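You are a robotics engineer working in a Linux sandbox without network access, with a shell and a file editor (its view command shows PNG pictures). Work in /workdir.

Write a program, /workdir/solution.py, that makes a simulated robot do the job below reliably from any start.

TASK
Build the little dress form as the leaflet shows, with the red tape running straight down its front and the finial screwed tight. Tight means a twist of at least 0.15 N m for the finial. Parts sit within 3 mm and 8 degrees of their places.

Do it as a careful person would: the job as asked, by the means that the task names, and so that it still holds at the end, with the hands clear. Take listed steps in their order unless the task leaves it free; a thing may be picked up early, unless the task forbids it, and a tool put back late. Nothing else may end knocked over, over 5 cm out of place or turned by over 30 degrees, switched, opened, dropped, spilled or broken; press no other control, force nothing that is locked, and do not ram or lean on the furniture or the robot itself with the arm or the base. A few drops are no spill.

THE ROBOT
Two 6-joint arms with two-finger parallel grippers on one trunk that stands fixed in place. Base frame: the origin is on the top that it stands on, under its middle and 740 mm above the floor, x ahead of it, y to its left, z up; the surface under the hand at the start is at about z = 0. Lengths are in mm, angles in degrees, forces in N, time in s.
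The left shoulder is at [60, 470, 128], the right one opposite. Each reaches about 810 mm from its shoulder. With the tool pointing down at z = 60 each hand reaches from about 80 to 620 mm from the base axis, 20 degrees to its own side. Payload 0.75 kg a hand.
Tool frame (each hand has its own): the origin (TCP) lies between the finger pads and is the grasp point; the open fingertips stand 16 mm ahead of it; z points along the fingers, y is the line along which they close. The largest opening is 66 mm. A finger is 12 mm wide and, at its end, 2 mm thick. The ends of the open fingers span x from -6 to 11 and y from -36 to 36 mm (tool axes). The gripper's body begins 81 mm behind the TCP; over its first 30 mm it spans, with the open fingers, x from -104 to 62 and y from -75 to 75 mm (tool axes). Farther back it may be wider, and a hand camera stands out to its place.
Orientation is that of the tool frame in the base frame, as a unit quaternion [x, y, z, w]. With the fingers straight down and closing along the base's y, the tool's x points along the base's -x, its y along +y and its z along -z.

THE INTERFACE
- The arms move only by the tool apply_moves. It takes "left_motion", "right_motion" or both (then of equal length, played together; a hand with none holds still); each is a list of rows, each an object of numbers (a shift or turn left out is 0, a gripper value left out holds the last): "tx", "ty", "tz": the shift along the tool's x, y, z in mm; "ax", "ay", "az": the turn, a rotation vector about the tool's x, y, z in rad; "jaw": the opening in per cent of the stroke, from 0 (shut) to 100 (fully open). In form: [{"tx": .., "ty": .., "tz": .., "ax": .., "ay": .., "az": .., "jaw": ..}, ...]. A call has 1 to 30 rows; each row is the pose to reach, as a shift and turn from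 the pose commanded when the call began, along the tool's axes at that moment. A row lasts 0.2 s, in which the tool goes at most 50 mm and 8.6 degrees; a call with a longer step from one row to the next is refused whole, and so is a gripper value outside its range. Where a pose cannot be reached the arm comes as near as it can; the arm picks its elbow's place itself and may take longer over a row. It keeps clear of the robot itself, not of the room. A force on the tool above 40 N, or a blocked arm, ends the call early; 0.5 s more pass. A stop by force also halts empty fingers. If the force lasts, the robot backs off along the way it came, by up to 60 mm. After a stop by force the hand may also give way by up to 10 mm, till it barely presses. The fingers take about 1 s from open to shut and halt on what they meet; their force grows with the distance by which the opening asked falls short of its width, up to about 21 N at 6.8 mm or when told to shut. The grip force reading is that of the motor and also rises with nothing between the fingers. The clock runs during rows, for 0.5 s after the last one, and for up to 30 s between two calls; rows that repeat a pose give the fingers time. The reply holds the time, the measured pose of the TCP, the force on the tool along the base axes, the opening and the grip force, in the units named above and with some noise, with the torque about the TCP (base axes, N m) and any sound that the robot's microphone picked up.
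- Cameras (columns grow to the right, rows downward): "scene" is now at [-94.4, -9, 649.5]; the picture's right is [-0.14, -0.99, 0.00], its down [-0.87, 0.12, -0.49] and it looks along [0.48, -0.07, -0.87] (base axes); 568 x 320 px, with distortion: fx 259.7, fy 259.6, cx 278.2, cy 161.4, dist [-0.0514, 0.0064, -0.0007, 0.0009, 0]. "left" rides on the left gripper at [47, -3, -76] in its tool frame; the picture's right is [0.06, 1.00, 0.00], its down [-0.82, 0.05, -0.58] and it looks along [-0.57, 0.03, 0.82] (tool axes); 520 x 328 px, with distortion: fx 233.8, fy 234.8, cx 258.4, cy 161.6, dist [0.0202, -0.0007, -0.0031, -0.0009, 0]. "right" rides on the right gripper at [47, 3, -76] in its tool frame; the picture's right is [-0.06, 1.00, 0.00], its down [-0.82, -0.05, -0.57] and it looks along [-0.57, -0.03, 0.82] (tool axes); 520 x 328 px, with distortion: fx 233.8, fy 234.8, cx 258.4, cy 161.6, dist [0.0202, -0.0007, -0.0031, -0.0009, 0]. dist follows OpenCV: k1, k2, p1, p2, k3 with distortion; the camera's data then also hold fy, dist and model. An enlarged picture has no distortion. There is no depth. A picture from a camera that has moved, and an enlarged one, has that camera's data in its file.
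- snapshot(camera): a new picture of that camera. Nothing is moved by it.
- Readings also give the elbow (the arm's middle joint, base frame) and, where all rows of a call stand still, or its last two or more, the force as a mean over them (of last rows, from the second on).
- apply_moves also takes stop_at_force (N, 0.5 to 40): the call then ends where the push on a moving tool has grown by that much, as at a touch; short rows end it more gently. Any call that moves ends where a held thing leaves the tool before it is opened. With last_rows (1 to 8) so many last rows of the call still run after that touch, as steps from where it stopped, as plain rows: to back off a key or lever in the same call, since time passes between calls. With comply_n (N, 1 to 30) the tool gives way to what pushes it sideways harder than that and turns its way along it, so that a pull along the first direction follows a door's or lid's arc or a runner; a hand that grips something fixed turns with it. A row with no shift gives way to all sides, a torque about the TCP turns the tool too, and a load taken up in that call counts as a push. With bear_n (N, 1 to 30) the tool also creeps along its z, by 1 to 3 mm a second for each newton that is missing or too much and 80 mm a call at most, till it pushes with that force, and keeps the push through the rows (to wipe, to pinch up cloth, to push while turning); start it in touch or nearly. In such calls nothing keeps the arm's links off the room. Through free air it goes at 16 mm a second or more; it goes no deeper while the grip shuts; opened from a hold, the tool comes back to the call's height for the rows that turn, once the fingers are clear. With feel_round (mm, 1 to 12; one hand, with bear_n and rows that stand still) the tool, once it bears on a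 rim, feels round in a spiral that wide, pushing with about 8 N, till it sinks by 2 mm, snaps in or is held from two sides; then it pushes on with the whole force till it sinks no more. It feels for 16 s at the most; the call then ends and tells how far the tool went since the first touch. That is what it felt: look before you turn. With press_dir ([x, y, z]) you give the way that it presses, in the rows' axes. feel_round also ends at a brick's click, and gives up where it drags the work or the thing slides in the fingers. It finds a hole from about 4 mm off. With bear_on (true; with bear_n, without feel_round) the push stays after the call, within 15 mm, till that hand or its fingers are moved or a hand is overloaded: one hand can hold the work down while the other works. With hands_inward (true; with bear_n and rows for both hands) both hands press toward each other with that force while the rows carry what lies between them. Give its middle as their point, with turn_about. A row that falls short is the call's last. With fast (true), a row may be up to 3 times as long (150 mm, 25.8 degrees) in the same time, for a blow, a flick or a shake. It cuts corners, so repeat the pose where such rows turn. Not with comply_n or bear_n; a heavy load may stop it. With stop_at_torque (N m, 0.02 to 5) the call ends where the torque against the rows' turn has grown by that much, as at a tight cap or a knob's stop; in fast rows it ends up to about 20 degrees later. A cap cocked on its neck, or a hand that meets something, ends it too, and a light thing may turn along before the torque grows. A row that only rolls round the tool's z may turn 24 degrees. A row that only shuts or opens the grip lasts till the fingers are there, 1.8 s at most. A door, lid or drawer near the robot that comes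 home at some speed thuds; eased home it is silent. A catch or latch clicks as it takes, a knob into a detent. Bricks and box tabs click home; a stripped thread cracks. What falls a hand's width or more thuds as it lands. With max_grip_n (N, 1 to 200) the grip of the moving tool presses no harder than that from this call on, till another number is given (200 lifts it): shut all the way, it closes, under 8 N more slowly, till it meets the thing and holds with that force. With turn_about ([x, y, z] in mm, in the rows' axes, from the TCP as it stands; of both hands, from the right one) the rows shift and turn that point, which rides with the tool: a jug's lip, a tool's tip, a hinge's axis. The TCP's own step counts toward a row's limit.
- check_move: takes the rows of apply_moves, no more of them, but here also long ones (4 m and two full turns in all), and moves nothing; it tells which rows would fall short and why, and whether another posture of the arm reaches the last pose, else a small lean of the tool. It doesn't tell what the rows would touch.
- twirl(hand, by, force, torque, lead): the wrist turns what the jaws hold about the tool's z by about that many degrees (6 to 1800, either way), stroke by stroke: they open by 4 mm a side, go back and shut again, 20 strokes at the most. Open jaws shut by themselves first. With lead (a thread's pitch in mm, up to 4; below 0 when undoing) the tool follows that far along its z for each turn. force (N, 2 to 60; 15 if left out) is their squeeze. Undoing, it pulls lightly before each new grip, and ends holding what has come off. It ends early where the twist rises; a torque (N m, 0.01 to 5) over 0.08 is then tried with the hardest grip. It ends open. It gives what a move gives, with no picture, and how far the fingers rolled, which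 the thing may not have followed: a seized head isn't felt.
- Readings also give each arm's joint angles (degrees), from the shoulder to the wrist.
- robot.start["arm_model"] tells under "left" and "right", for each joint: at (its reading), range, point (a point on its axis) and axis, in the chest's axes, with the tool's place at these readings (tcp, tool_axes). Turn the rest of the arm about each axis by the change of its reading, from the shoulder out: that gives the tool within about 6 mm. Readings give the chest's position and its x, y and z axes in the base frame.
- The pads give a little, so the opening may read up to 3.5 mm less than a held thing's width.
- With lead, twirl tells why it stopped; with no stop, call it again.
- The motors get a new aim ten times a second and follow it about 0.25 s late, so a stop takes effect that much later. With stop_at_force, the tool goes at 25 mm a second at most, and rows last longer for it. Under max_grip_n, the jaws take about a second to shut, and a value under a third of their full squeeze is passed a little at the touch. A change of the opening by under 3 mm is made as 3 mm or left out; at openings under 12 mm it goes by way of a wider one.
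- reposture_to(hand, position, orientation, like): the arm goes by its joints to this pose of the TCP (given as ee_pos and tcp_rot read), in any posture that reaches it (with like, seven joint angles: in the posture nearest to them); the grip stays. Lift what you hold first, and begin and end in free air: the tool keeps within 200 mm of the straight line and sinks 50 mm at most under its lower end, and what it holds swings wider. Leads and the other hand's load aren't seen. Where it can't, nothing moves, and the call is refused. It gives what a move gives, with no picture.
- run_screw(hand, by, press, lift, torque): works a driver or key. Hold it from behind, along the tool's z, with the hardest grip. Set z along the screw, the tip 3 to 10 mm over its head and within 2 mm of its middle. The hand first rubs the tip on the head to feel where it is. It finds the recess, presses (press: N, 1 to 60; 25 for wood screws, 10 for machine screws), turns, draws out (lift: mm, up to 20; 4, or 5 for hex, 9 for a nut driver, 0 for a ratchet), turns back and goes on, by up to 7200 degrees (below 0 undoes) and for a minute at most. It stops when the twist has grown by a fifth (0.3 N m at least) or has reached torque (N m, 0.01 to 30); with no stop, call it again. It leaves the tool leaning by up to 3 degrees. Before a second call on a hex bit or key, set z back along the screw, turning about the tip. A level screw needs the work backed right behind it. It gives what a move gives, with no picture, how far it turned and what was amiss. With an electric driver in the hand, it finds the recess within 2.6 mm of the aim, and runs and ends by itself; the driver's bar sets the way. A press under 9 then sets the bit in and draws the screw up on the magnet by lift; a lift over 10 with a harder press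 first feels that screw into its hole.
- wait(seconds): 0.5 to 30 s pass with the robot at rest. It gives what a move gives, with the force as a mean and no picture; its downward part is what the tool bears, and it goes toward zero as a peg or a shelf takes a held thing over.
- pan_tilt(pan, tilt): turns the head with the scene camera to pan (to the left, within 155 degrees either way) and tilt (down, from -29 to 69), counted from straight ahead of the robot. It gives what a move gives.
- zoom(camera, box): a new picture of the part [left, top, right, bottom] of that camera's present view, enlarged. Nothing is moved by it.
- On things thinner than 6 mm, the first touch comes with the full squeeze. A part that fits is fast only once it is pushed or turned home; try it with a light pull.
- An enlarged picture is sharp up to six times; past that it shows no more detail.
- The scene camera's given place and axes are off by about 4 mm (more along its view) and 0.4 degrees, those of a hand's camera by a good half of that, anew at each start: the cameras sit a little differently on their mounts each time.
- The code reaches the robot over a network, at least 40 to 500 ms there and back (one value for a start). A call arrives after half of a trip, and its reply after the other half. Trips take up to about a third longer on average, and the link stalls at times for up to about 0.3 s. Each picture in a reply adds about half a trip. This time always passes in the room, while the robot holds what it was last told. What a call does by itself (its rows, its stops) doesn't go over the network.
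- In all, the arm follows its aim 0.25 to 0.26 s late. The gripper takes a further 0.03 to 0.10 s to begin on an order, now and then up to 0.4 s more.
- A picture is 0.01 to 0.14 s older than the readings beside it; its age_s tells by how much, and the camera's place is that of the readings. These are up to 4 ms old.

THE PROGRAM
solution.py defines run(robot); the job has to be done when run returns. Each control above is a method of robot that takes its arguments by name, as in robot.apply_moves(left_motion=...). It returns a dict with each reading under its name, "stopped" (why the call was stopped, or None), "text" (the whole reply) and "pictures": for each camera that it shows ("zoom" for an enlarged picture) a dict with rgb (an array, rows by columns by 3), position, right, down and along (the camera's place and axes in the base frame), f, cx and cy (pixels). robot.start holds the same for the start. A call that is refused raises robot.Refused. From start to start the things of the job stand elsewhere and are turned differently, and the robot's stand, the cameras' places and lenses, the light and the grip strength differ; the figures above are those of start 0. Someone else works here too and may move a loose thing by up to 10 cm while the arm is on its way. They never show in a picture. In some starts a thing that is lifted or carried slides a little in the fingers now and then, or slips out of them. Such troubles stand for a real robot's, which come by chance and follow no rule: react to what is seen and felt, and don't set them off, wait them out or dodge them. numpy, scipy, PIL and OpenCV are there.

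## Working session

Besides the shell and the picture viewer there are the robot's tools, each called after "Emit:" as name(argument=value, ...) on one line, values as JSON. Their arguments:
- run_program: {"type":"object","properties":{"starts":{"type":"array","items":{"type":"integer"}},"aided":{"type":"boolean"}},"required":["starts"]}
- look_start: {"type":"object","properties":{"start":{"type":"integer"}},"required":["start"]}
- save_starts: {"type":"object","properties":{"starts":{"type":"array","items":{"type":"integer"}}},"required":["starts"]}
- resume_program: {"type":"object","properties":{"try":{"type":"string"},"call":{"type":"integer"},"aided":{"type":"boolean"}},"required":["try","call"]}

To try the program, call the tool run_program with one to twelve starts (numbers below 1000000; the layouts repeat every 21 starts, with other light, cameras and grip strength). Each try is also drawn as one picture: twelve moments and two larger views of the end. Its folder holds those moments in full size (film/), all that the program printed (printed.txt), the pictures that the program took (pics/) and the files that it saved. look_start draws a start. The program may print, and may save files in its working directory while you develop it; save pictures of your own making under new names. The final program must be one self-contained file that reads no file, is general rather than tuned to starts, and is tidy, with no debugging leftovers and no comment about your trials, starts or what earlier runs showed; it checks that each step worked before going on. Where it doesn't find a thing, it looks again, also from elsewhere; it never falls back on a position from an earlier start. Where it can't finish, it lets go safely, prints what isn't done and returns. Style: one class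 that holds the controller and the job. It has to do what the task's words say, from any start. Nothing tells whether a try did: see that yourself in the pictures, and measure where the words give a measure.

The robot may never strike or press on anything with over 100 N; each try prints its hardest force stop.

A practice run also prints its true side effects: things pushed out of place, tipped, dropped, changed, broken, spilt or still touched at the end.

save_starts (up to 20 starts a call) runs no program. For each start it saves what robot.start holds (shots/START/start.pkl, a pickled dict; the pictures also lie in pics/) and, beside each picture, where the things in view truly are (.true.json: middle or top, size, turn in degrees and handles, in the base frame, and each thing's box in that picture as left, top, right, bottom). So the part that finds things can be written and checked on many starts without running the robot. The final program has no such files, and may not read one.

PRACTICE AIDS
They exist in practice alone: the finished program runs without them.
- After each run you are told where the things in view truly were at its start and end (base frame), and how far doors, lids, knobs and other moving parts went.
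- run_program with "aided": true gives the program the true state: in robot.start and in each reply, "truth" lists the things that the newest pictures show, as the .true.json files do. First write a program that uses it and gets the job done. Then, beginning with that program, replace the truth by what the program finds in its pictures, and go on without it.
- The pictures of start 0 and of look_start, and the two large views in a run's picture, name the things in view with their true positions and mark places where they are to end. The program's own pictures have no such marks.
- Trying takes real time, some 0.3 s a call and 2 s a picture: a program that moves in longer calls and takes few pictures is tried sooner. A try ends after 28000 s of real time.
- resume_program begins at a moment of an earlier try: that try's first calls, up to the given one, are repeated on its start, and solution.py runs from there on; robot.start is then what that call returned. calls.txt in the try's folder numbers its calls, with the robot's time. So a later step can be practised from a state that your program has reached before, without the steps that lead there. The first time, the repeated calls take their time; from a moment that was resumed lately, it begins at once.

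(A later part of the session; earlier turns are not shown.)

View /workdir/pics/leafall.png

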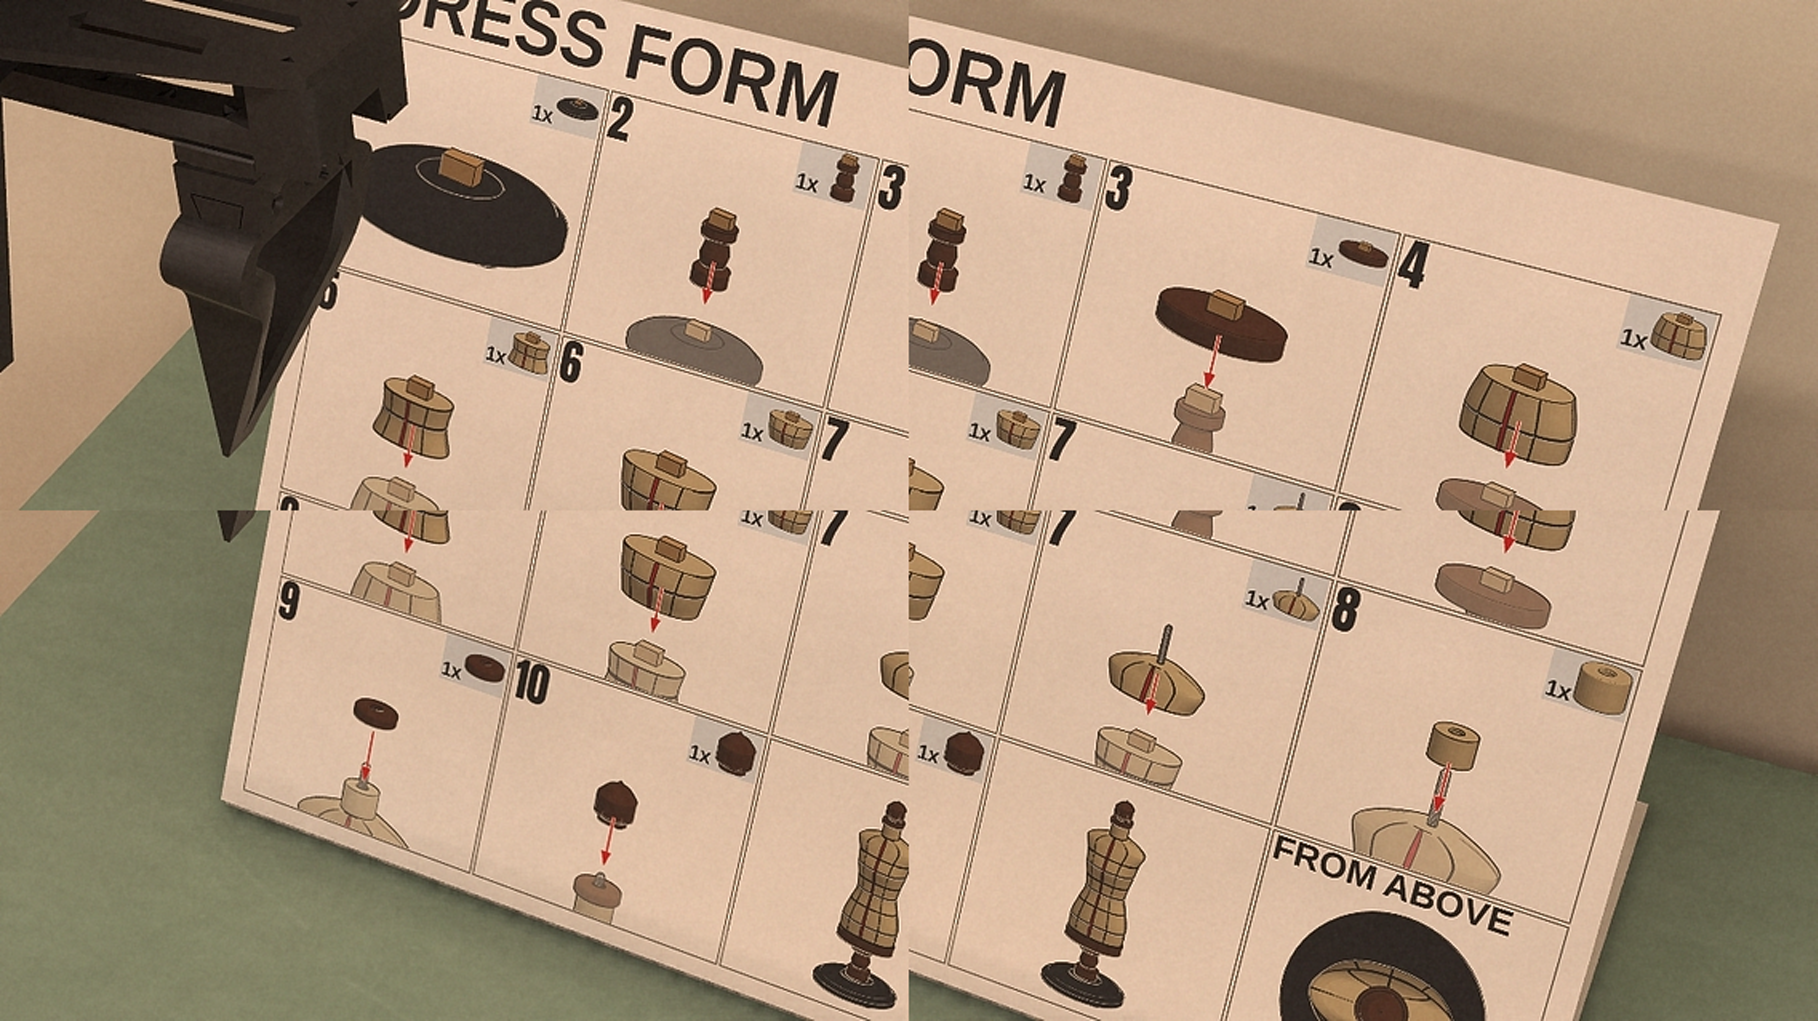

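View /workdir/pics/parts.png

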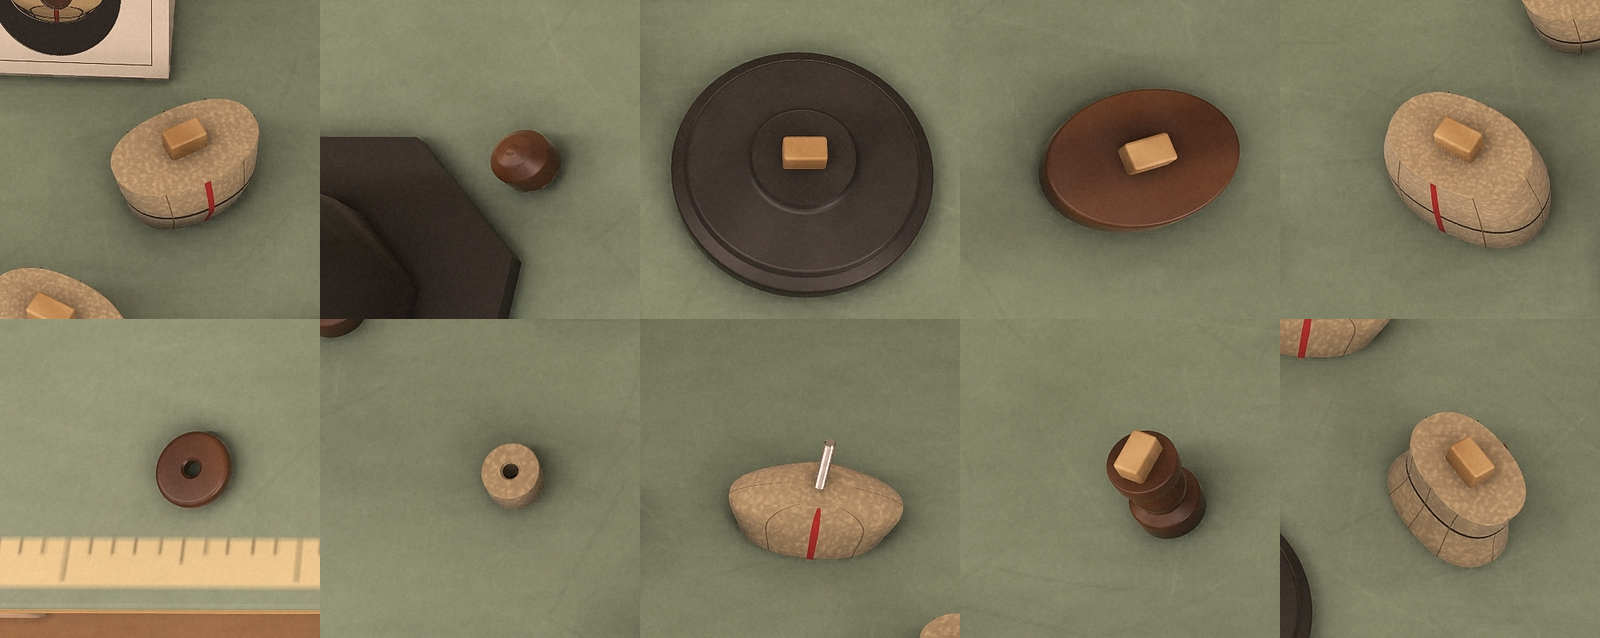

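```bash
cd /workdir; python3 -c "
import json,pickle,numpy as np,cv2
ims=[]
for s in range(20):
    d=pickle.load(open(f'shots/{s}/start.pkl','rb'))
    T={}
    for c in ['scene','left','right']:
        for t in json.load(open(f'shots/{s}/pics/000_{c}.true.json'))['things']: T[t['name']]=t
    print(s, d['left_ee_pos'],d['right_ee_pos'],d['head pan, tilt'],d['chest position'])
    print('   ',' '.join('%s(%d,%d,%d)'%(n.replace(' ','')[:6],t['centre'][0],t['centre'][1],t['yaw']) for n,t in T.items()))
    print('   ',[tuple(int(x) for x in t['size']) for t in T.values()]) if s<6 else None
    ims.append(d['pictures']['scene']['rgb'][:,:,::-1])
print(set(i.shape for i in ims))
for k in range(2):
    a=ims[k*10:k*10+10]+[np.zeros_like(ims[0])]*2
    cv2.imwrite(f'pics/all{k}.png',np.vstack([np.hstack(a[i*3:i*3+3]) for i in range(4)]))
"
```

```text
0 [307.4, 452.7, 251.8] [289.6, 9.1, 212.5] [-7.9, 60.9] [-0.0, -0.2, 128.1]
    turned(98,118,6) hempla(25,-260,99) hipsec(240,124,7) waists(247,-175,16) bustse(216,306,-85) should(116,-304,-76) neckpi(21,-84,-30) neckca(41,171,60) finial(103,314,65) ironfo(180,0,-90) leafle(483,284,-93)
    [(34, 34, 63), (88, 58, 27), (84, 54, 59), (71, 47, 51), (78, 51, 49), (89, 48, 66), (26, 26, 18), (32, 32, 9), (27, 27, 29), (124, 124, 33), (420, 193, 265)]
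1 [258.5, 329.5, 339.5] [395.3, -469.0, 204.3] [17.3, 64.3] [0.0, -0.2, 128.0]
    turned(182,210,-21) hempla(35,-219,106) hipsec(225,82,-119) waists(237,-184,31) bustse(325,22,-62) should(348,-120,-96) neckpi(94,116,-83) neckca(-13,198,22) finial(149,371,159) leafle(498,239,-93)
    [(34, 34, 63), (88, 58, 27), (84, 54, 59), (71, 47, 51), (78, 51, 49), (89, 48, 66), (26, 26, 18), (32, 32, 9), (27, 27, 29), (420, 193, 265)]
2 [307.5, 432.0, 294.9] [395.9, -469.6, 203.8] [0.1, 64.3] [0.0, -0.0, 128.0]
    turned(131,84,-172) hempla(193,-191,122) hipsec(168,299,58) waists(362,-61,127) bustse(10,237,158) should(16,-328,36) neckpi(349,-156,115) neckca(213,61,27) finial(283,254,39) leafle(473,241,-91)
    [(34, 34, 63), (88, 58, 27), (84, 54, 59), (71, 47, 51), (78, 51, 49), (89, 48, 66), (26, 26, 18), (32, 32, 9), (27, 27, 29), (420, 193, 265)]
3 [358.7, 273.1, 215.5] [344.4, -82.7, 213.9] [3.0, 65.6] [0.1, -0.0, 128.1]
    turned(247,211,-164) hempla(3,-173,78) hipsec(345,-90,148) waists(138,-238,137) bustse(124,134,-21) should(351,-385,94) neckpi(73,-327,-179) neckca(341,68,111) finial(61,289,-166) leafle(498,201,-85) ironfo(180,-50,-90)
    [(34, 34, 63), (88, 58, 27), (84, 54, 59), (71, 47, 51), (78, 51, 49), (89, 48, 66), (26, 26, 18), (32, 32, 9), (27, 27, 29), (420, 193, 265), (124, 124, 33)]
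4 [329.5, 452.6, 328.6] [395.5, -469.5, 204.3] [7.0, 68.8] [0.0, 0.1, 128.1]
    turned(258,301,-77) hempla(167,-104,122) hipsec(90,301,106) waists(114,-255,-54) bustse(262,385,61) should(366,-175,71) neckpi(69,-150,-117) neckca(171,189,-90) finial(14,315,-52) leafle(468,217,-102)
    [(34, 34, 63), (88, 58, 27), (84, 54, 59), (71, 47, 51), (78, 51, 49), (89, 48, 66), (26, 26, 18), (32, 32, 9), (27, 27, 29), (420, 193, 265)]
5 [313.3, 166.8, 283.0] [344.2, -82.0, 213.8] [-8.8, 63.8] [-0.1, 0.1, 128.1]
    turned(320,204,141) hempla(19,-140,166) hipsec(196,198,-171) waists(252,-397,-32) bustse(330,53,30) should(190,-286,61) neckpi(25,-338,-142) neckca(116,222,92) finial(100,119,-141) ironfo(180,-50,-90) leafle(505,184,-87)
    [(34, 34, 63), (88, 58, 27), (84, 54, 59), (71, 47, 51), (78, 51, 49), (89, 48, 66), (26, 26, 18), (32, 32, 9), (27, 27, 29), (124, 124, 33), (420, 193, 265)]
6 [327.3, 354.0, 280.8] [395.3, -469.4, 203.5] [-7.4, 68.8] [-0.1, -0.0, 128.1]
    turned(216,154,-31) hempla(155,-291,20) hipsec(16,128,-165) waists(197,-104,168) bustse(164,247,-137) should(28,-135,139) neckpi(32,-281,-79) neckca(244,473,110) finial(53,248,-106) leafle(435,204,-90) ironfo(180,50,-90)
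7 [369.5, 197.5, 215.2] [350.4, -50.0, 212.4] [6.5, 63.0] [0.0, -0.0, 127.9]
    turned(291,-98,112) hempla(137,-200,177) hipsec(125,151,172) waists(266,-292,-162) bustse(266,176,100) should(12,-123,-33) neckpi(171,-303,-100) neckca(240,305,-38) finial(258,366,113) leafle(471,200,-94) ironfo(180,-50,-90)
8 [291.2, 301.3, 313.6] [290.1, -7.6, 213.3] [2.7, 68.8] [-0.1, 0.1, 128.0]
    turned(156,282,134) hempla(39,-305,-56) hipsec(333,61,169) waists(142,-201,124) bustse(273,188,-99) should(342,-396,112) neckpi(307,-145,-41) neckca(3,249,60) finial(175,119,-148) ironfo(180,-50,-90) leafle(509,116,-88)
9 [405.4, 442.0, 285.2] [290.0, 2.5, 213.3] [7.7, 66.7] [-0.0, 0.0, 128.0]
    turned(153,180,-2) hempla(276,-291,13) hipsec(289,180,-124) waists(304,-158,139) bustse(214,337,169) should(423,-202,179) neckpi(207,-75,125) neckca(64,130,91) finial(27,252,150) ironfo(180,50,-90) leafle(460,217,-88)
10 [356.3, 377.6, 238.0] [290.0, 7.1, 213.7] [-11.3, 66.9] [-0.1, 0.1, 128.2]
    turned(280,226,126) hempla(123,-326,-44) hipsec(150,295,4) waists(59,-122,134) bustse(184,190,-109) should(273,-76,-99) neckpi(169,-107,-99) neckca(45,318,-66) finial(265,418,-86) ironfo(180,50,-90) leafle(446,210,-84)
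11 [301.3, 392.4, 258.3] [290.0, -8.4, 212.8] [15.4, 63.9] [0.0, 0.1, 128.0]
    turned(278,-23,-168) hempla(188,-204,-120) hipsec(19,303,2) waists(213,-89,175) bustse(365,94,-61) should(370,-90,28) neckpi(88,-235,-133) neckca(112,354,48) finial(309,379,21) leafle(443,417,-90) ironfo(180,100,-90)
12 [288.0, 390.8, 331.6] [395.3, -470.4, 204.3] [-7.2, 67.8] [-0.0, 0.0, 128.0]
    turned(137,330,-140) hempla(174,-370,-1) hipsec(134,186,-16) waists(65,-285,-147) bustse(202,96,162) should(236,-223,-134) neckpi(66,-128,13) neckca(10,113,-137) finial(43,290,-40) leafle(489,156,-89)
13 [306.2, 371.9, 296.8] [395.6, -469.8, 204.5] [-12.8, 59.7] [0.1, -0.0, 128.0]
    turned(260,275,3) hempla(259,-257,-80) hipsec(63,290,84) waists(109,-318,-100) bustse(287,143,-63) should(243,-427,95) neckpi(374,-54,-148) neckca(247,390,32) finial(111,121,37) leafle(498,211,-88)
14 [270.7, 358.0, 298.6] [395.6, -470.2, 204.3] [10.9, 65.6] [-0.1, 0.0, 128.0]
    turned(31,308,-26) hempla(255,-285,138) hipsec(43,167,37) waists(18,-229,21) bustse(326,-149,-179) should(364,-294,-83) neckpi(64,-81,53) neckca(236,140,-170) finial(181,285,78) leafle(469,173,-99)
15 [323.1, 395.0, 299.8] [290.2, 1.8, 213.3] [16.3, 64.7] [0.1, 0.0, 127.9]
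    turned(223,371,23) hempla(38,-244,33) hipsec(245,220,-57) waists(289,-121,-94) bustse(15,285,-3) should(31,-109,-131) neckpi(277,26,40) neckca(246,472,-164) finial(97,277,-108) ironfo(180,50,-90) leafle(470,237,-89)
16 [270.3, 318.7, 332.1] [395.1, -470.1, 203.7] [-1.8, 68.8] [-0.1, -0.1, 128.1]
    turned(47,266,131) hempla(19,-139,-144) hipsec(238,79,-91) waists(46,-243,94) bustse(206,274,-9) should(194,-130,-145) neckpi(111,5,148) neckca(-73,194,-123) finial(126,307,-73) leafle(446,280,-86) ironfo(130,100,-90)
17 [270.8, 229.3, 330.7] [346.1, -75.5, 214.5] [-3.7, 68.8] [-0.2, -0.1, 128.0]
    turned(44,-96,90) hempla(74,-297,150) hipsec(237,181,107) waists(237,-216,4) bustse(303,-19,-106) should(345,-161,-49) neckpi(75,-28,3) neckca(158,172,160) finial(106,267,139) ironfo(180,-50,-90) leafle(481,145,-83)
18 [420.1, 330.6, 215.4] [288.5, -34.4, 243.1] [-24.6, 68.8] [0.0, 0.0, 128.0]
    turned(32,162,-170) hempla(73,-240,-74) hipsec(297,178,77) waists(343,-238,155) bustse(126,80,118) should(196,-450,-70) neckpi(226,-214,167) neckca(248,265,39) finial(84,184,79) leafle(497,163,-86) ironfo(180,-50,-90)
19 [395.5, 470.9, 203.9] [290.3, -301.1, 341.1] [0.0, 68.8] [0.2, -0.2, 128.0]
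    turned(64,-281,46) hempla(190,237,-26) hipsec(37,-160,82) waists(-152,216,168) bustse(115,-88,95) should(204,418,157) neckpi(232,321,-111) neckca(310,-76,65) finial(184,-369,75)
{(320, 568, 3)}
```

View /workdir/pics/all0.png

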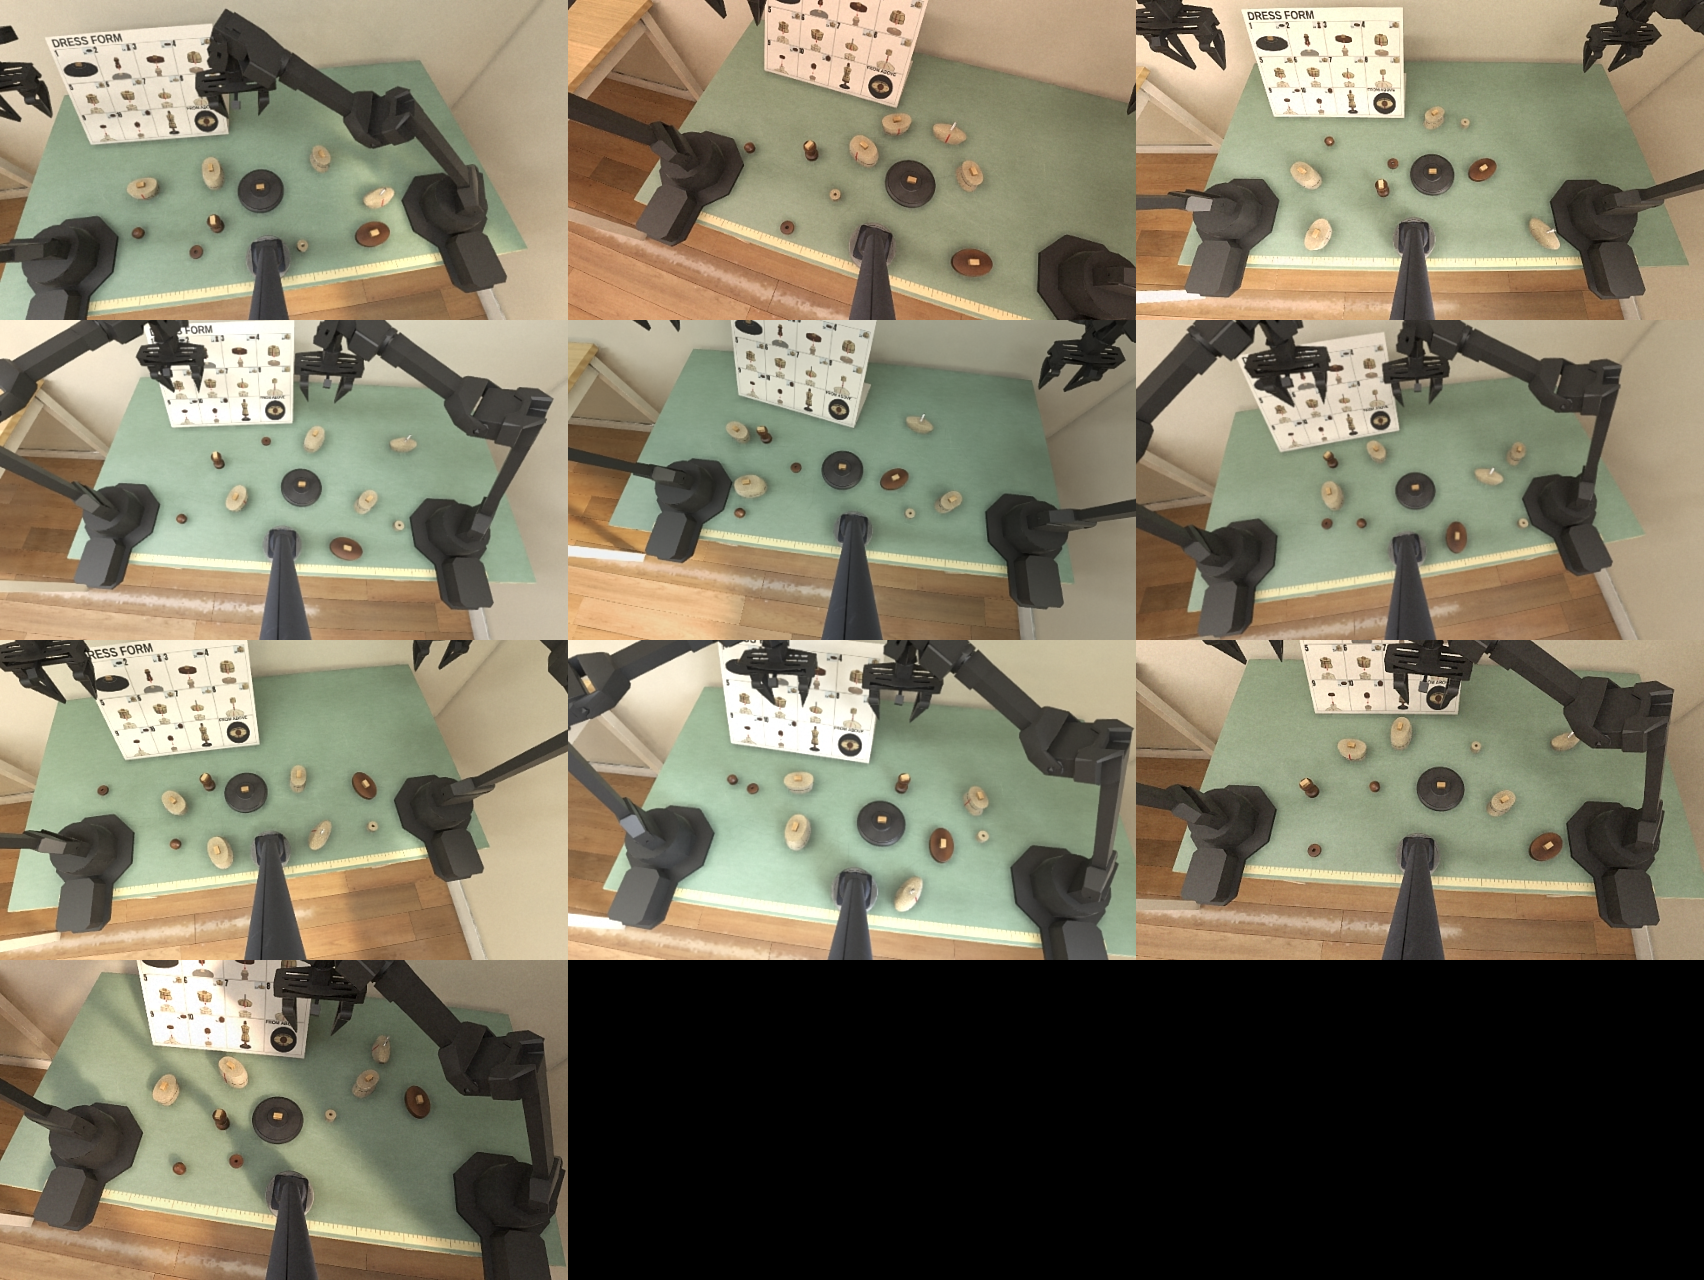

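View /workdir/pics/all1.png

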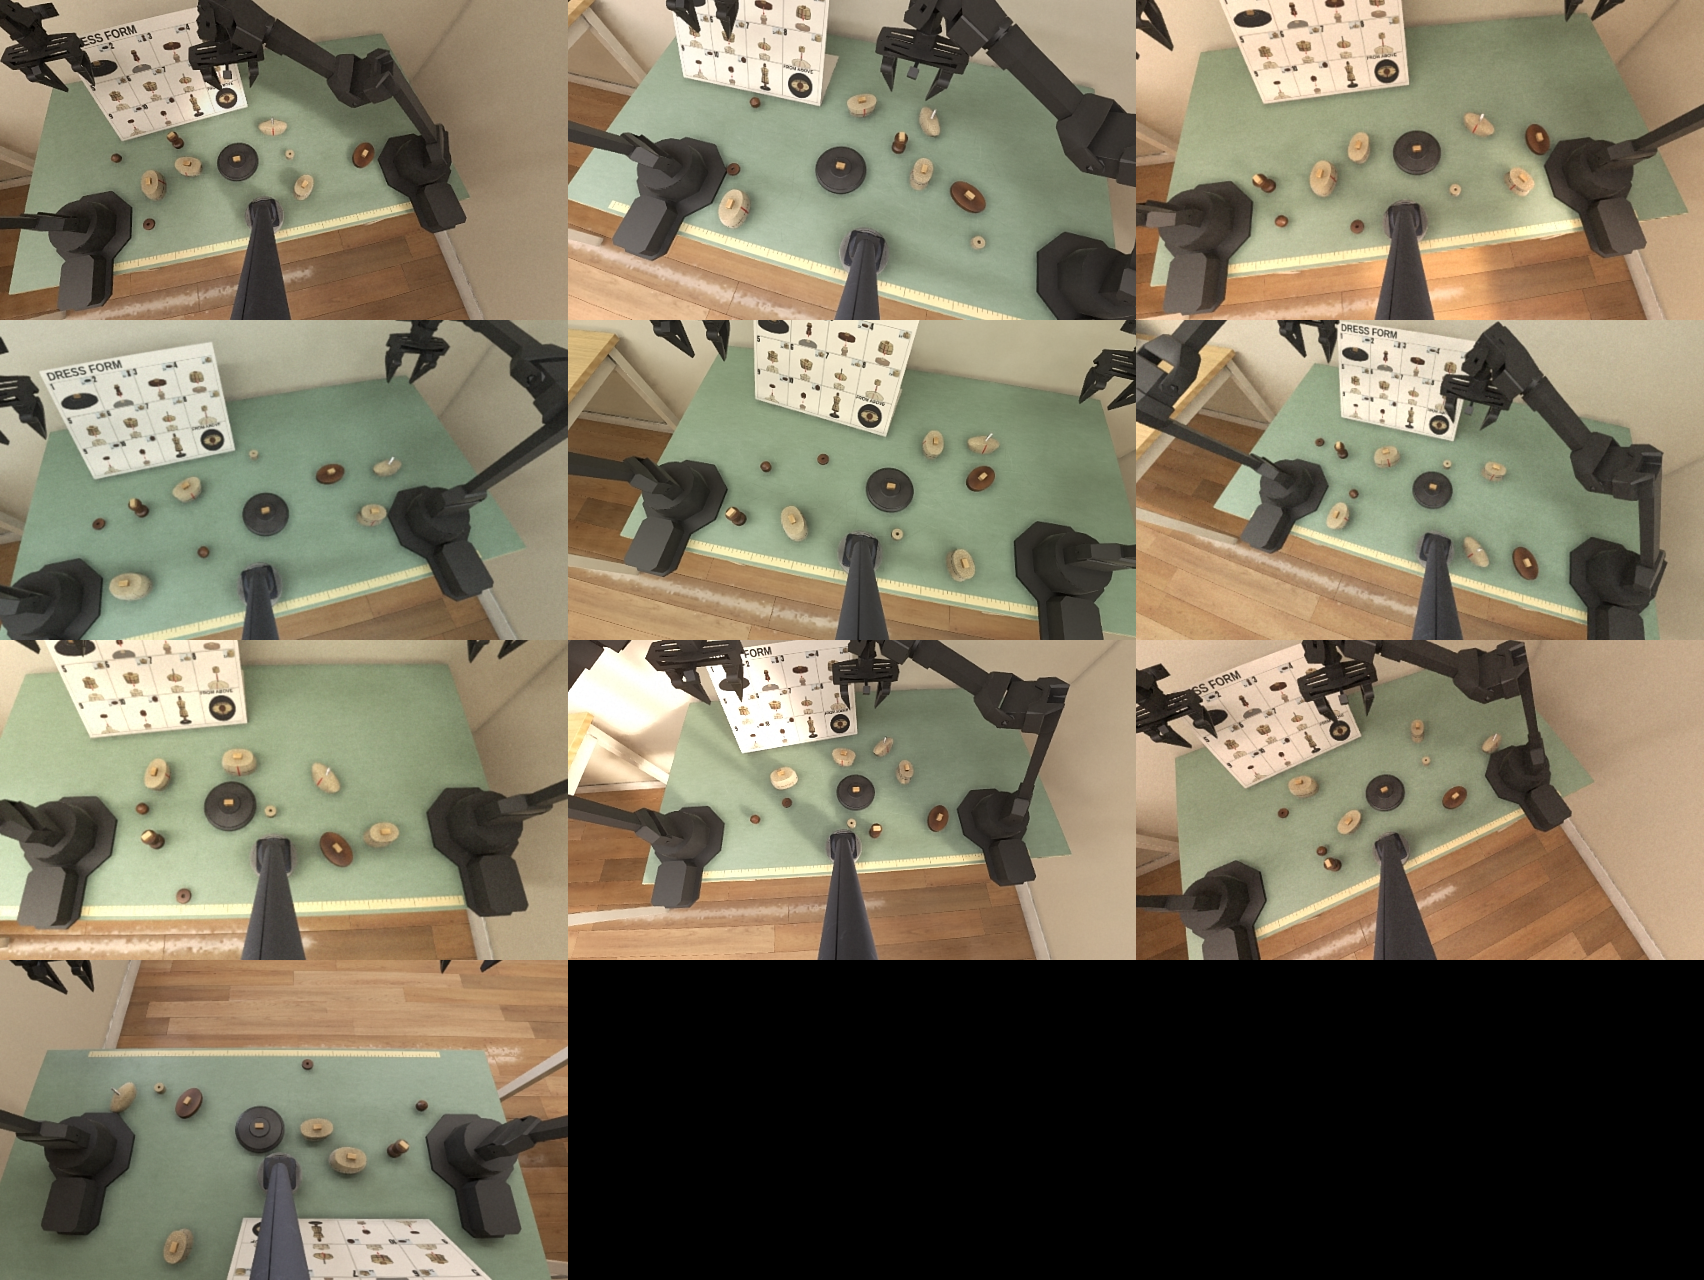

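```bash
mkdir -p /workdir/dev; cd /workdir/dev; cat > base.py <<'EOF'
import numpy as np, cv2, pickle, time
from scipy.spatial.transform import Rotation as Rot
np.set_printoptions(precision=2, suppress=True, linewidth=200)
def T_of(R,p):
    T=np.eye(4); T[:3,:3]=R; T[:3,3]=p; return T
def rv(v): return Rot.from_rotvec(v).as_matrix()
def Rz(d): return rv([0,0,np.radians(d)])
DOWN=np.diag([-1.,1,-1])
class Dev:
    def __init__(s, robot):
        s.robot=robot; s.last=robot.start; s.log=[]; s.n=0
        s.cmd={h:s.pose(h) for h in ('left','right')}
        s.truth={}
        s.upd(robot.start)
    def upd(s,r):
        if 'left_ee_pos' in r: s.last=r
        for t in r.get('truth') or []: s.truth[t['name']]=t
        return r
    def pose(s,h):
        return T_of(Rot.from_quat(s.last[h+'_tcp_rot']).as_matrix(), s.last[h+'_ee_pos'])
    def rows(s,h,T,step=25,ang=6,hold=2,jaw=None):
        D=np.linalg.inv(s.cmd[h])@T
        v=Rot.from_matrix(D[:3,:3]).as_rotvec(); p=D[:3,3]
        n=int(max(1,np.ceil(np.linalg.norm(p)/step),np.ceil(np.degrees(np.linalg.norm(v))/ang)))
        return p,v,n
    def move(s,h,T,step=25,ang=6,hold=2,jaw=None,**kw):
        while True:
            p,v,n=s.rows(h,T,step,ang)
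            m=min(n,30-hold)
            rows=[]
            for i in list(range(1,m+1))+[m]*(hold if m==n else 0):
                f=i/n
                d=dict(zip(('tx','ty','tz','ax','ay','az'),map(float,np.r_[p*f,v*f])))
                if jaw is not None: d['jaw']=jaw
                rows.append(d)
            r=s.upd(s.robot.apply_moves(**{h+'_motion':rows},**kw))
            s.cmd[h]=s.cmd[h]@T_of(rv(v*m/n),p*m/n)
            if r['stopped']:
                print('STOPPED',r['stopped']); s.cmd[h]=s.pose(h); return r
            if m==n: return r
    def err(s,h,T):
        P=s.pose(h)
        return np.r_[P[:3,3]-T[:3,3], np.degrees(Rot.from_matrix(P[:3,:3]@T[:3,:3].T).as_rotvec())]
    def keep(s,tag,p,r):
        d={k:v for k,v in s.last.items() if k not in ('pictures','text','arm_model')}
        s.log.append(dict(tag=tag,pic=p,state=d,truth=dict(s.truth),cmd={k:v.copy() for k,v in s.cmd.items()}))
        cv2.imwrite('%03d_%s.png'%(s.n,tag.replace(' ','_')),p['rgb'][:,:,::-1]); s.n+=1
        return p
    def snap(s,cam,tag):
        r=s.upd(s.robot.snapshot(camera=cam)); return s.keep(tag,r['pictures'][cam],r)
    def zoom(s,cam,box,tag):
        r=s.upd(s.robot.zoom(camera=cam,box=[int(b) for b in box])); return s.keep(tag,r['pictures']['zoom'],r)
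    def dump(s): pickle.dump(s.log,open('log.pkl','wb'))
def proj(p, X):
    d = np.array(X,float)-p['position']
    x,y,z = d@p['right'], d@p['down'], d@p['along']
    x=x/z; y=y/z; r2=x*x+y*y
    k=p.get('dist',[0]*5); s=1+k[0]*r2+k[1]*r2*r2
    return p['cx']+p['f']*x*s, p['cy']+p.get('fy',p['f'])*y*s
EOF
cat > e1.py <<'EOF'
def run(robot):
    d=Dev(robot)
    h='right'
    T=T_of(DOWN,[180,-50,110])
    T0=T_of(DOWN,[250,-250,200])
    t=time.time()
    r=d.move(h,T0); print(r['text'],r['pictures'].keys(), time.time()-t)
    print(d.err(h,T0))
    r=d.move(h,T); print(d.err(h,T))
    r=d.upd(robot.wait(seconds=2)); print(d.err(h,T), r['text'])
    d.snap(h,'foot0')
    d.zoom(h,[130,100,390,264],'foot0z')
    for ax in range(3):
        for v in [1,2,3,4,6,8,7,6,5,4,2,0,-3,0]:
            T2=T.copy(); T2[ax,3]+=v
            r=d.move(h,T2); print(ax,v,d.err(h,T),r[h+'_force'],r[h+'_joint angles'])
    print(robot.check_move(right_motion=[dict(tz=-100),dict(tz=-170),dict(tz=-190),dict(tz=-220),dict(tz=-260)]))
    print(robot.check_move(right_motion=[dict(tx=30),dict(tx=50),dict(tx=70),dict(tx=100),dict(tx=130)]))
    d.dump()
EOF
cat base.py e1.py > ../solution.py
```

```text
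(no output)
```

Emit:
run_program(starts=[1], aided=true)

```text
start 1: the program ran to its end; ended at 60 s after 49 calls; force stops 0; side effects: none; picture: runs/005_start1/film.png
truly, at the start (base frame, mm): turned column middle [182.0, 210.0, 32.0], turned -21.0 degrees; hem plate middle [35.0, -219.0, 14.0], turned 106.0 degrees; hip section middle [225.0, 82.0, 30.0], turned -119.0 degrees; waist section middle [237.0, -184.0, 26.0], turned 31.0 degrees; bust section middle [325.0, 22.0, 25.0], turned -62.0 degrees; shoulder section middle [348.0, -120.0, 33.0], turned -96.0 degrees; neck piece middle [94.0, 116.0, 9.0], turned -83.0 degrees; neck cap middle [-13.0, 198.0, 5.0], turned 22.0 degrees; finial middle [149.0, 371.0, 15.0], turned 159.0 degrees; leaflet middle [498.0, 239.0, 133.0], turned -93.0 degrees
truly, at the end (base frame, mm): turned column middle [182.0, 210.0, 32.0], turned -21.0 degrees; hem plate middle [35.0, -219.0, 14.0], turned 106.0 degrees; hip section middle [225.0, 82.0, 30.0], turned -119.0 degrees; waist section middle [237.0, -184.0, 26.0], turned 31.0 degrees; bust section middle [325.0, 22.0, 25.0], turned -62.0 degrees; shoulder section middle [348.0, -120.0, 33.0], turned -96.0 degrees; neck piece middle [94.0, 116.0, 9.0], turned -83.0 degrees; neck cap middle [-13.0, 198.0, 5.0], turned 22.0 degrees; finial middle [149.0, 371.0, 15.0], turned 159.0 degrees; iron foot middle [180.0, -50.0, 17.0], turned -90.0 degrees; leaflet middle [498.0, 239.0, 133.0], turned -93.0 degrees
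 49.0], 'yaw': -62.0, 'tilt': 0, 'foot_top_z': [0.0, 49.0]}, {'name': 'shoulder section', 'centre': [348.0, -120.0, 33.0], 'size': [89.0, 48.0, 66.0], 'yaw': -96.0, 'tilt': 0, 'foot_top_z': [0.0, 66.0]}, {'name': 'neck piece', 'centre': [94.0, 116.0, 9.0], 'size': [26.0, 26.0, 18.0], 'yaw': -83.0, 'tilt': 0, 'foot_top_z': [0.0, 18.0]}, {'name': 'neck cap', 'centre': [-13.0, 198.0, 5.0], 'size': [32.0, 32.0, 9.0], 'yaw': 22.0, 'tilt': 0, 'foot_top_z': [0.0, 9.0]}, {'name': 'finial', 'centre': [149.0, 371.0, 15.0], 'size': [27.0, 27.0, 29.0], 'yaw': 159.0, 'tilt': 0, 'foot_top_z': [0.0, 29.0]}, {'name': 'iron foot', 'centre': [180.0, -50.0, 17.0], 'size': [124.0, 124.0, 33.0], 'yaw': -90.0, 'tilt': 0, 'foot_top_z': [0.0, 33.0]}, {'name': 'leaflet', 'centre': [498.0, 239.0, 133.0], 'size': [420.0, 193.0, 265.0], 'yaw': -93.0, 'tilt': 0, 'foot_top_z': [0.0, 265.0]}], 'pictures': {}}
{'stopped': None, 'text': 'every row is in reach', 'every row is in reach': '', 'truth': [{'name': 'turned column', 'centre': [182.0, 210.0, 32.0], 'size': [34.0, 34.0, 63.0], 'yaw': -21.0, 'tilt': 0, 'foot_top_z': [0.0, 63.0]}, {'name': 'hem plate', 'centre': [35.0, -219.0, 14.0], 'size': [88.0, 58.0, 27.0], 'yaw': 106.0, 'tilt': 0, 'foot_top_z': [0.0, 27.0]}, {'name': 'hip section', 'centre': [225.0, 82.0, 30.0], 'size': [84.0, 54.0, 59.0], 'yaw': -119.0, 'tilt': 0, 'foot_top_z': [0.0, 59.0]}, {'name': 'waist section', 'centre': [237.0, -184.0, 26.0], 'size': [71.0, 47.0, 51.0], 'yaw': 31.0, 'tilt': 0, 'foot_top_z': [0.0, 51.0]}, {'name': 'bust section', 'centre': [325.0, 22.0, 25.0], 'size': [78.0, 51.0, 49.0], 'yaw': -62.0, 'tilt': 0, 'foot_top_z': [0.0, 49.0]}, {'name': 'shoulder section', 'centre': [348.0, -120.0, 33.0], 'size': [89.0, 48.0, 66.0], 'yaw': -96.0, 'tilt': 0, 'foot_top_z': [0.0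, 66.0]}, {'name': 'neck piece', 'centre': [94.0, 116.0, 9.0], 'size': [26.0, 26.0, 18.0], 'yaw': -83.0, 'tilt': 0, 'foot_top_z': [0.0, 18.0]}, {'name': 'neck cap', 'centre': [-13.0, 198.0, 5.0], 'size': [32.0, 32.0, 9.0], 'yaw': 22.0, 'tilt': 0, 'foot_top_z': [0.0, 9.0]}, {'name': 'finial', 'centre': [149.0, 371.0, 15.0], 'size': [27.0, 27.0, 29.0], 'yaw': 159.0, 'tilt': 0, 'foot_top_z': [0.0, 29.0]}, {'name': 'iron foot', 'centre': [180.0, -50.0, 17.0], 'size': [124.0, 124.0, 33.0], 'yaw': -90.0, 'tilt': 0, 'foot_top_z': [0.0, 33.0]}, {'name': 'leaflet', 'centre': [498.0, 239.0, 133.0], 'size': [420.0, 193.0, 265.0], 'yaw': -93.0, 'tilt': 0, 'foot_top_z': [0.0, 265.0]}], 'pictures': {}}
```

```bash
cd /workdir/runs/005_start1; cut -c1-200 printed.txt | grep -v -e elbow -e chest -e left_ ; python3 -c "
import cv2,numpy as np
a=cv2.imread('000_foot0.png');b=cv2.imread('001_foot0z.png');print(a.shape,b.shape)
cv2.imwrite('/workdir/pics/t.png',np.hstack([a,cv2.resize(b,(520,328))]))"
```

```text
time_s: 3.2
right_ee_pos: [248.1, -252.5, 197.8]
right_tcp_rot: [0.001, 1.0, -0.004, 0.002]
right_force: [-3.9, -4.9, -1.6]
right_mean force: [-3.86, -4.64, -2.56]
right_moment: [-0.05, 0.17, 0.01]
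right_opening: 66.0
right_grasp_force: 0.1
right_joint angles: [49.5, -13.0, 0.0, 109.9, -0.4, 83.3, 49.6]
right joints allow a turn about the tool's z of: [120.0, -220.0]
head pan, tilt: [17.3, 64.3] dict_keys([]) 1.3374733924865723
[-1.9  -2.5  -2.2  -0.46 -0.23 -0.11]
[ 1.5  -2.5  -4.4  -0.8  -0.46 -0.11]
[ 1.5  -2.5  -4.4  -0.8  -0.46 -0.11] time_s: 8.8
right_ee_pos: [181.5, -52.5, 105.6]
right_tcp_rot: [0.001, 1.0, -0.007, 0.004]
right_force: [-2.9, -8.1, -0.9]
right_mean force: [-2.1, -8.37, -0.95]
right_moment: [0.01, 0.08, -0.01]
right_opening: 66.0
right_grasp_force: 0.1
right_joint angles: [74.1, 18.2, 0.0, 89.0, -0.7, 73.4, 74.3]
head pan, tilt: [17.3, 64.3]
0 1 [ 1.5  -2.5  -4.4  -0.8  -0.46 -0.11] [-1.2, -5.5, -0.5] [74.1, 18.2, 0.0, 89.0, -0.7, 73.4, 74.3]
0 2 [ 1.5  -2.5  -4.4  -0.8  -0.46 -0.11] [-2.0, -5.4, 0.1] [74.1, 18.2, 0.0, 89.0, -0.7, 73.4, 74.3]
0 3 [ 1.5  -2.5  -4.4  -0.8  -0.46 -0.11] [-1.6, -4.0, 0.1] [74.1, 18.2, 0.0, 89.0, -0.7, 73.4, 74.3]
0 4 [ 2.4  -2.6  -4.4  -0.8  -0.46 -0.11] [-2.4, -6.2, -1.4] [74.0, 18.2, 0.0, 89.0, -0.7, 73.4, 74.2]
0 6 [ 4.2  -3.3  -4.4  -0.8  -0.46 -0.11] [-2.7, -6.4, -2.4] [73.7, 18.2, 0.0, 89.0, -0.7, 73.4, 74.0]
0 8 [ 6.3  -2.3  -3.1  -0.57 -0.57 -0.11] [-3.2, -8.2, -2.0] [73.5, 18.3, 0.0, 88.7, -0.7, 73.4, 73.7]
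0 7 [ 6.3  -2.4  -3.1  -0.57 -0.57 -0.11] [-2.7, -8.4, -2.4] [73.5, 18.3, 0.0, 88.7, -0.7, 73.4, 73.7]
0 6 [ 6.3  -2.4  -3.1  -0.57 -0.57 -0.11] [-1.4, -6.4, -1.4] [73.5, 18.3, 0.0, 88.7, -0.7, 73.4, 73.7]
0 5 [ 6.3  -2.3  -3.1  -0.57 -0.57 -0.11] [-0.9, -3.7, -0.3] [73.5, 18.3, 0.0, 88.7, -0.7, 73.4, 73.7]
0 4 [ 5.   -2.3  -2.9  -0.69 -0.46 -0.11] [-1.4, -6.5, -2.0] [73.6, 18.3, 0.0, 88.7, -0.7, 73.5, 73.9]
0 2 [ 3.1  -1.6  -3.1  -0.69 -0.46 -0.11] [0.6, -1.1, 1.5] [73.9, 18.3, 0.0, 88.6, -0.7, 73.5, 74.1]
0 0 [ 1.6  -1.2  -3.2  -0.57 -0.46 -0.11] [0.8, 1.4, 2.6] [74.1, 18.3, 0.0, 88.6, -0.7, 73.5, 74.3]
0 -3 [-1.5  -1.   -4.7  -0.69 -0.46 -0.11] [0.5, 4.2, 2.6] [74.5, 18.3, 0.0, 88.9, -0.7, 73.3, 74.8]
0 0 [-0.9  -1.2  -4.6  -0.69 -0.46 -0.11] [0.0, 1.0, 2.2] [74.4, 18.3, 0.0, 88.9, -0.7, 73.3, 74.7]
1 1 [-0.6  -1.3  -4.6  -0.69 -0.46 -0.11] [-0.7, -1.6, 1.4] [74.4, 18.3, 0.0, 88.9, -0.7, 73.3, 74.7]
1 2 [-0.6  -1.3  -4.6  -0.69 -0.46 -0.11] [-2.9, -5.9, -0.9] [74.4, 18.3, 0.0, 88.9, -0.7, 73.3, 74.7]
1 3 [ 0.2  -0.1  -3.2  -0.57 -0.57 -0.11] [-2.7, -8.4, -1.5] [74.4, 18.4, 0.0, 88.6, -0.7, 73.4, 74.7]
1 4 [ 0.3   0.4  -3.1  -0.57 -0.57 -0.11] [-1.9, -8.2, -1.2] [74.4, 18.5, 0.0, 88.4, -0.7, 73.5, 74.7]
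1 6 [ 0.6   1.9  -3.3  -0.57 -0.57 -0.11] [-1.9, -9.0, -1.6] [74.4, 18.8, 0.0, 88.0, -0.7, 73.7, 74.6]
1 8 [ 0.9   4.2  -3.3  -0.57 -0.57 -0.11] [-2.8, -9.1, -2.0] [74.4, 19.2, 0.0, 87.3, -0.7, 73.9, 74.7]
1 7 [ 0.9   4.2  -3.3  -0.57 -0.57 -0.11] [-1.3, -4.2, -0.6] [74.4, 19.2, 0.0, 87.3, -0.7, 73.9, 74.7]
1 6 [ 0.9   4.2  -3.3  -0.57 -0.57 -0.11] [-0.2, -0.7, 1.8] [74.4, 19.2, 0.0, 87.3, -0.7, 73.9, 74.7]
1 5 [ 0.7   3.8  -3.7  -0.57 -0.57 -0.11] [1.8, 4.0, 2.0] [74.4, 19.2, 0.0, 87.4, -0.7, 73.9, 74.7]
1 4 [ 0.6   3.2  -4.4  -0.8  -0.46 -0.11] [0.6, 4.0, 1.9] [74.4, 19.2, 0.0, 87.6, -0.7, 73.9, 74.7]
1 2 [ 0.2   0.8  -7.5  -1.15 -0.34 -0.11] [1.2, 5.5, 2.2] [74.4, 19.2, 0.0, 88.1, -0.7, 73.7, 74.7]
1 0 [ 0.1  -1.5  -9.9  -1.6  -0.23 -0.11] [1.7, 6.5, 0.7] [74.3, 19.2, 0.0, 88.7, -0.7, 73.6, 74.6]
1 -3 [ -0.5   -4.2  -13.9   -2.06  -0.23  -0.11] [3.0, 7.9, 0.7] [74.3, 19.2, 0.0, 89.5, -0.7, 73.2, 74.5]
1 0 [ -0.5   -4.3  -13.9   -2.06  -0.23  -0.11] [-1.0, -1.9, -3.3] [74.3, 19.2, 0.0, 89.5, -0.7, 73.2, 74.5]
2 1 [ -0.6   -4.6  -13.8   -2.06  -0.11  -0.11] [-0.4, -2.0, -3.2] [74.3, 19.2, 0.0, 89.5, -0.7, 73.3, 74.5]
2 2 [ -0.3   -4.2  -12.6   -2.06  -0.23  -0.11] [-1.5, -0.4, -2.9] [74.3, 19.2, 0.0, 89.2, -0.7, 73.5, 74.5]
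2 3 [ -0.1   -4.5  -12.8   -2.18  -0.11  -0.11] [-0.6, -0.7, -4.4] [74.2, 19.2, 0.0, 89.2, -0.7, 73.7, 74.4]
2 4 [  0.3   -4.6  -11.9   -2.18  -0.11  -0.11] [-0.1, -1.1, -3.9] [74.2, 19.2, 0.0, 89.1, -0.7, 73.8, 74.4]
2 6 [  0.4   -3.9  -10.1   -2.18  -0.11  -0.11] [-0.9, -0.3, -3.6] [74.2, 19.2, 0.0, 88.7, -0.7, 74.2, 74.4]
2 8 [ 0.4  -3.9  -8.9  -2.29 -0.11 -0.11] [0.1, -1.0, -4.4] [74.2, 19.2, 0.0, 88.5, -0.7, 74.5, 74.4]
2 7 [ 0.5  -3.7  -8.7  -2.29 -0.11 -0.11] [-0.2, -0.9, -3.6] [74.2, 19.2, 0.0, 88.5, -0.7, 74.5, 74.4]
2 6 [ 0.5  -3.7  -8.7  -2.29 -0.11 -0.11] [-1.1, -1.6, -2.9] [74.2, 19.2, 0.0, 88.5, -0.7, 74.5, 74.4]
2 5 [ 0.6  -2.9  -8.6  -1.95 -0.23 -0.11] [1.1, 3.1, -1.4] [74.2, 19.2, 0.0, 88.5, -0.7, 74.3, 74.4]
2 4 [ 0.7  -2.6  -8.6  -1.95 -0.23 -0.11] [0.5, 1.6, -0.6] [74.2, 19.2, 0.0, 88.5, -0.7, 74.2, 74.4]
2 2 [ 0.7  -2.   -8.6  -1.83 -0.23 -0.11] [0.9, 3.8, 0.7] [74.2, 19.2, 0.0, 88.5, -0.7, 74.0, 74.4]
2 0 [ 0.9  -1.2  -9.3  -1.49 -0.34 -0.11] [2.6, 7.3, 1.4] [74.2, 19.2, 0.0, 88.5, -0.7, 73.6, 74.4]
2 -3 [  1.    -1.1  -10.9   -1.26  -0.46  -0.11] [1.7, 6.2, 1.5] [74.2, 19.2, 0.0, 88.8, -0.7, 73.2, 74.4]
2 0 [  0.9   -1.3  -10.9   -1.38  -0.34  -0.11] [0.7, 2.0, -1.7] [74.2, 19.2, 0.0, 88.8, -0.7, 73.2, 74.4]
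{'stopped': None, 'text': 'right hand would fall short: row 5 (row 5: joint 5 at its end (1 is at the shoulder); short by 29.0 mm and 0.0 degrees; no clear posture reaches the last pose from here; it 
{'stopped': None, 'text': 'every row is in reach', 'every row is in reach': '', 'truth': [{'name': 'turned column', 'centre': [182.0, 210.0, 32.0], 'size': [34.0, 34.0, 63.0], 'yaw': -21.0, 'tilt': 0,
(328, 520, 3) (327, 520, 3)
```

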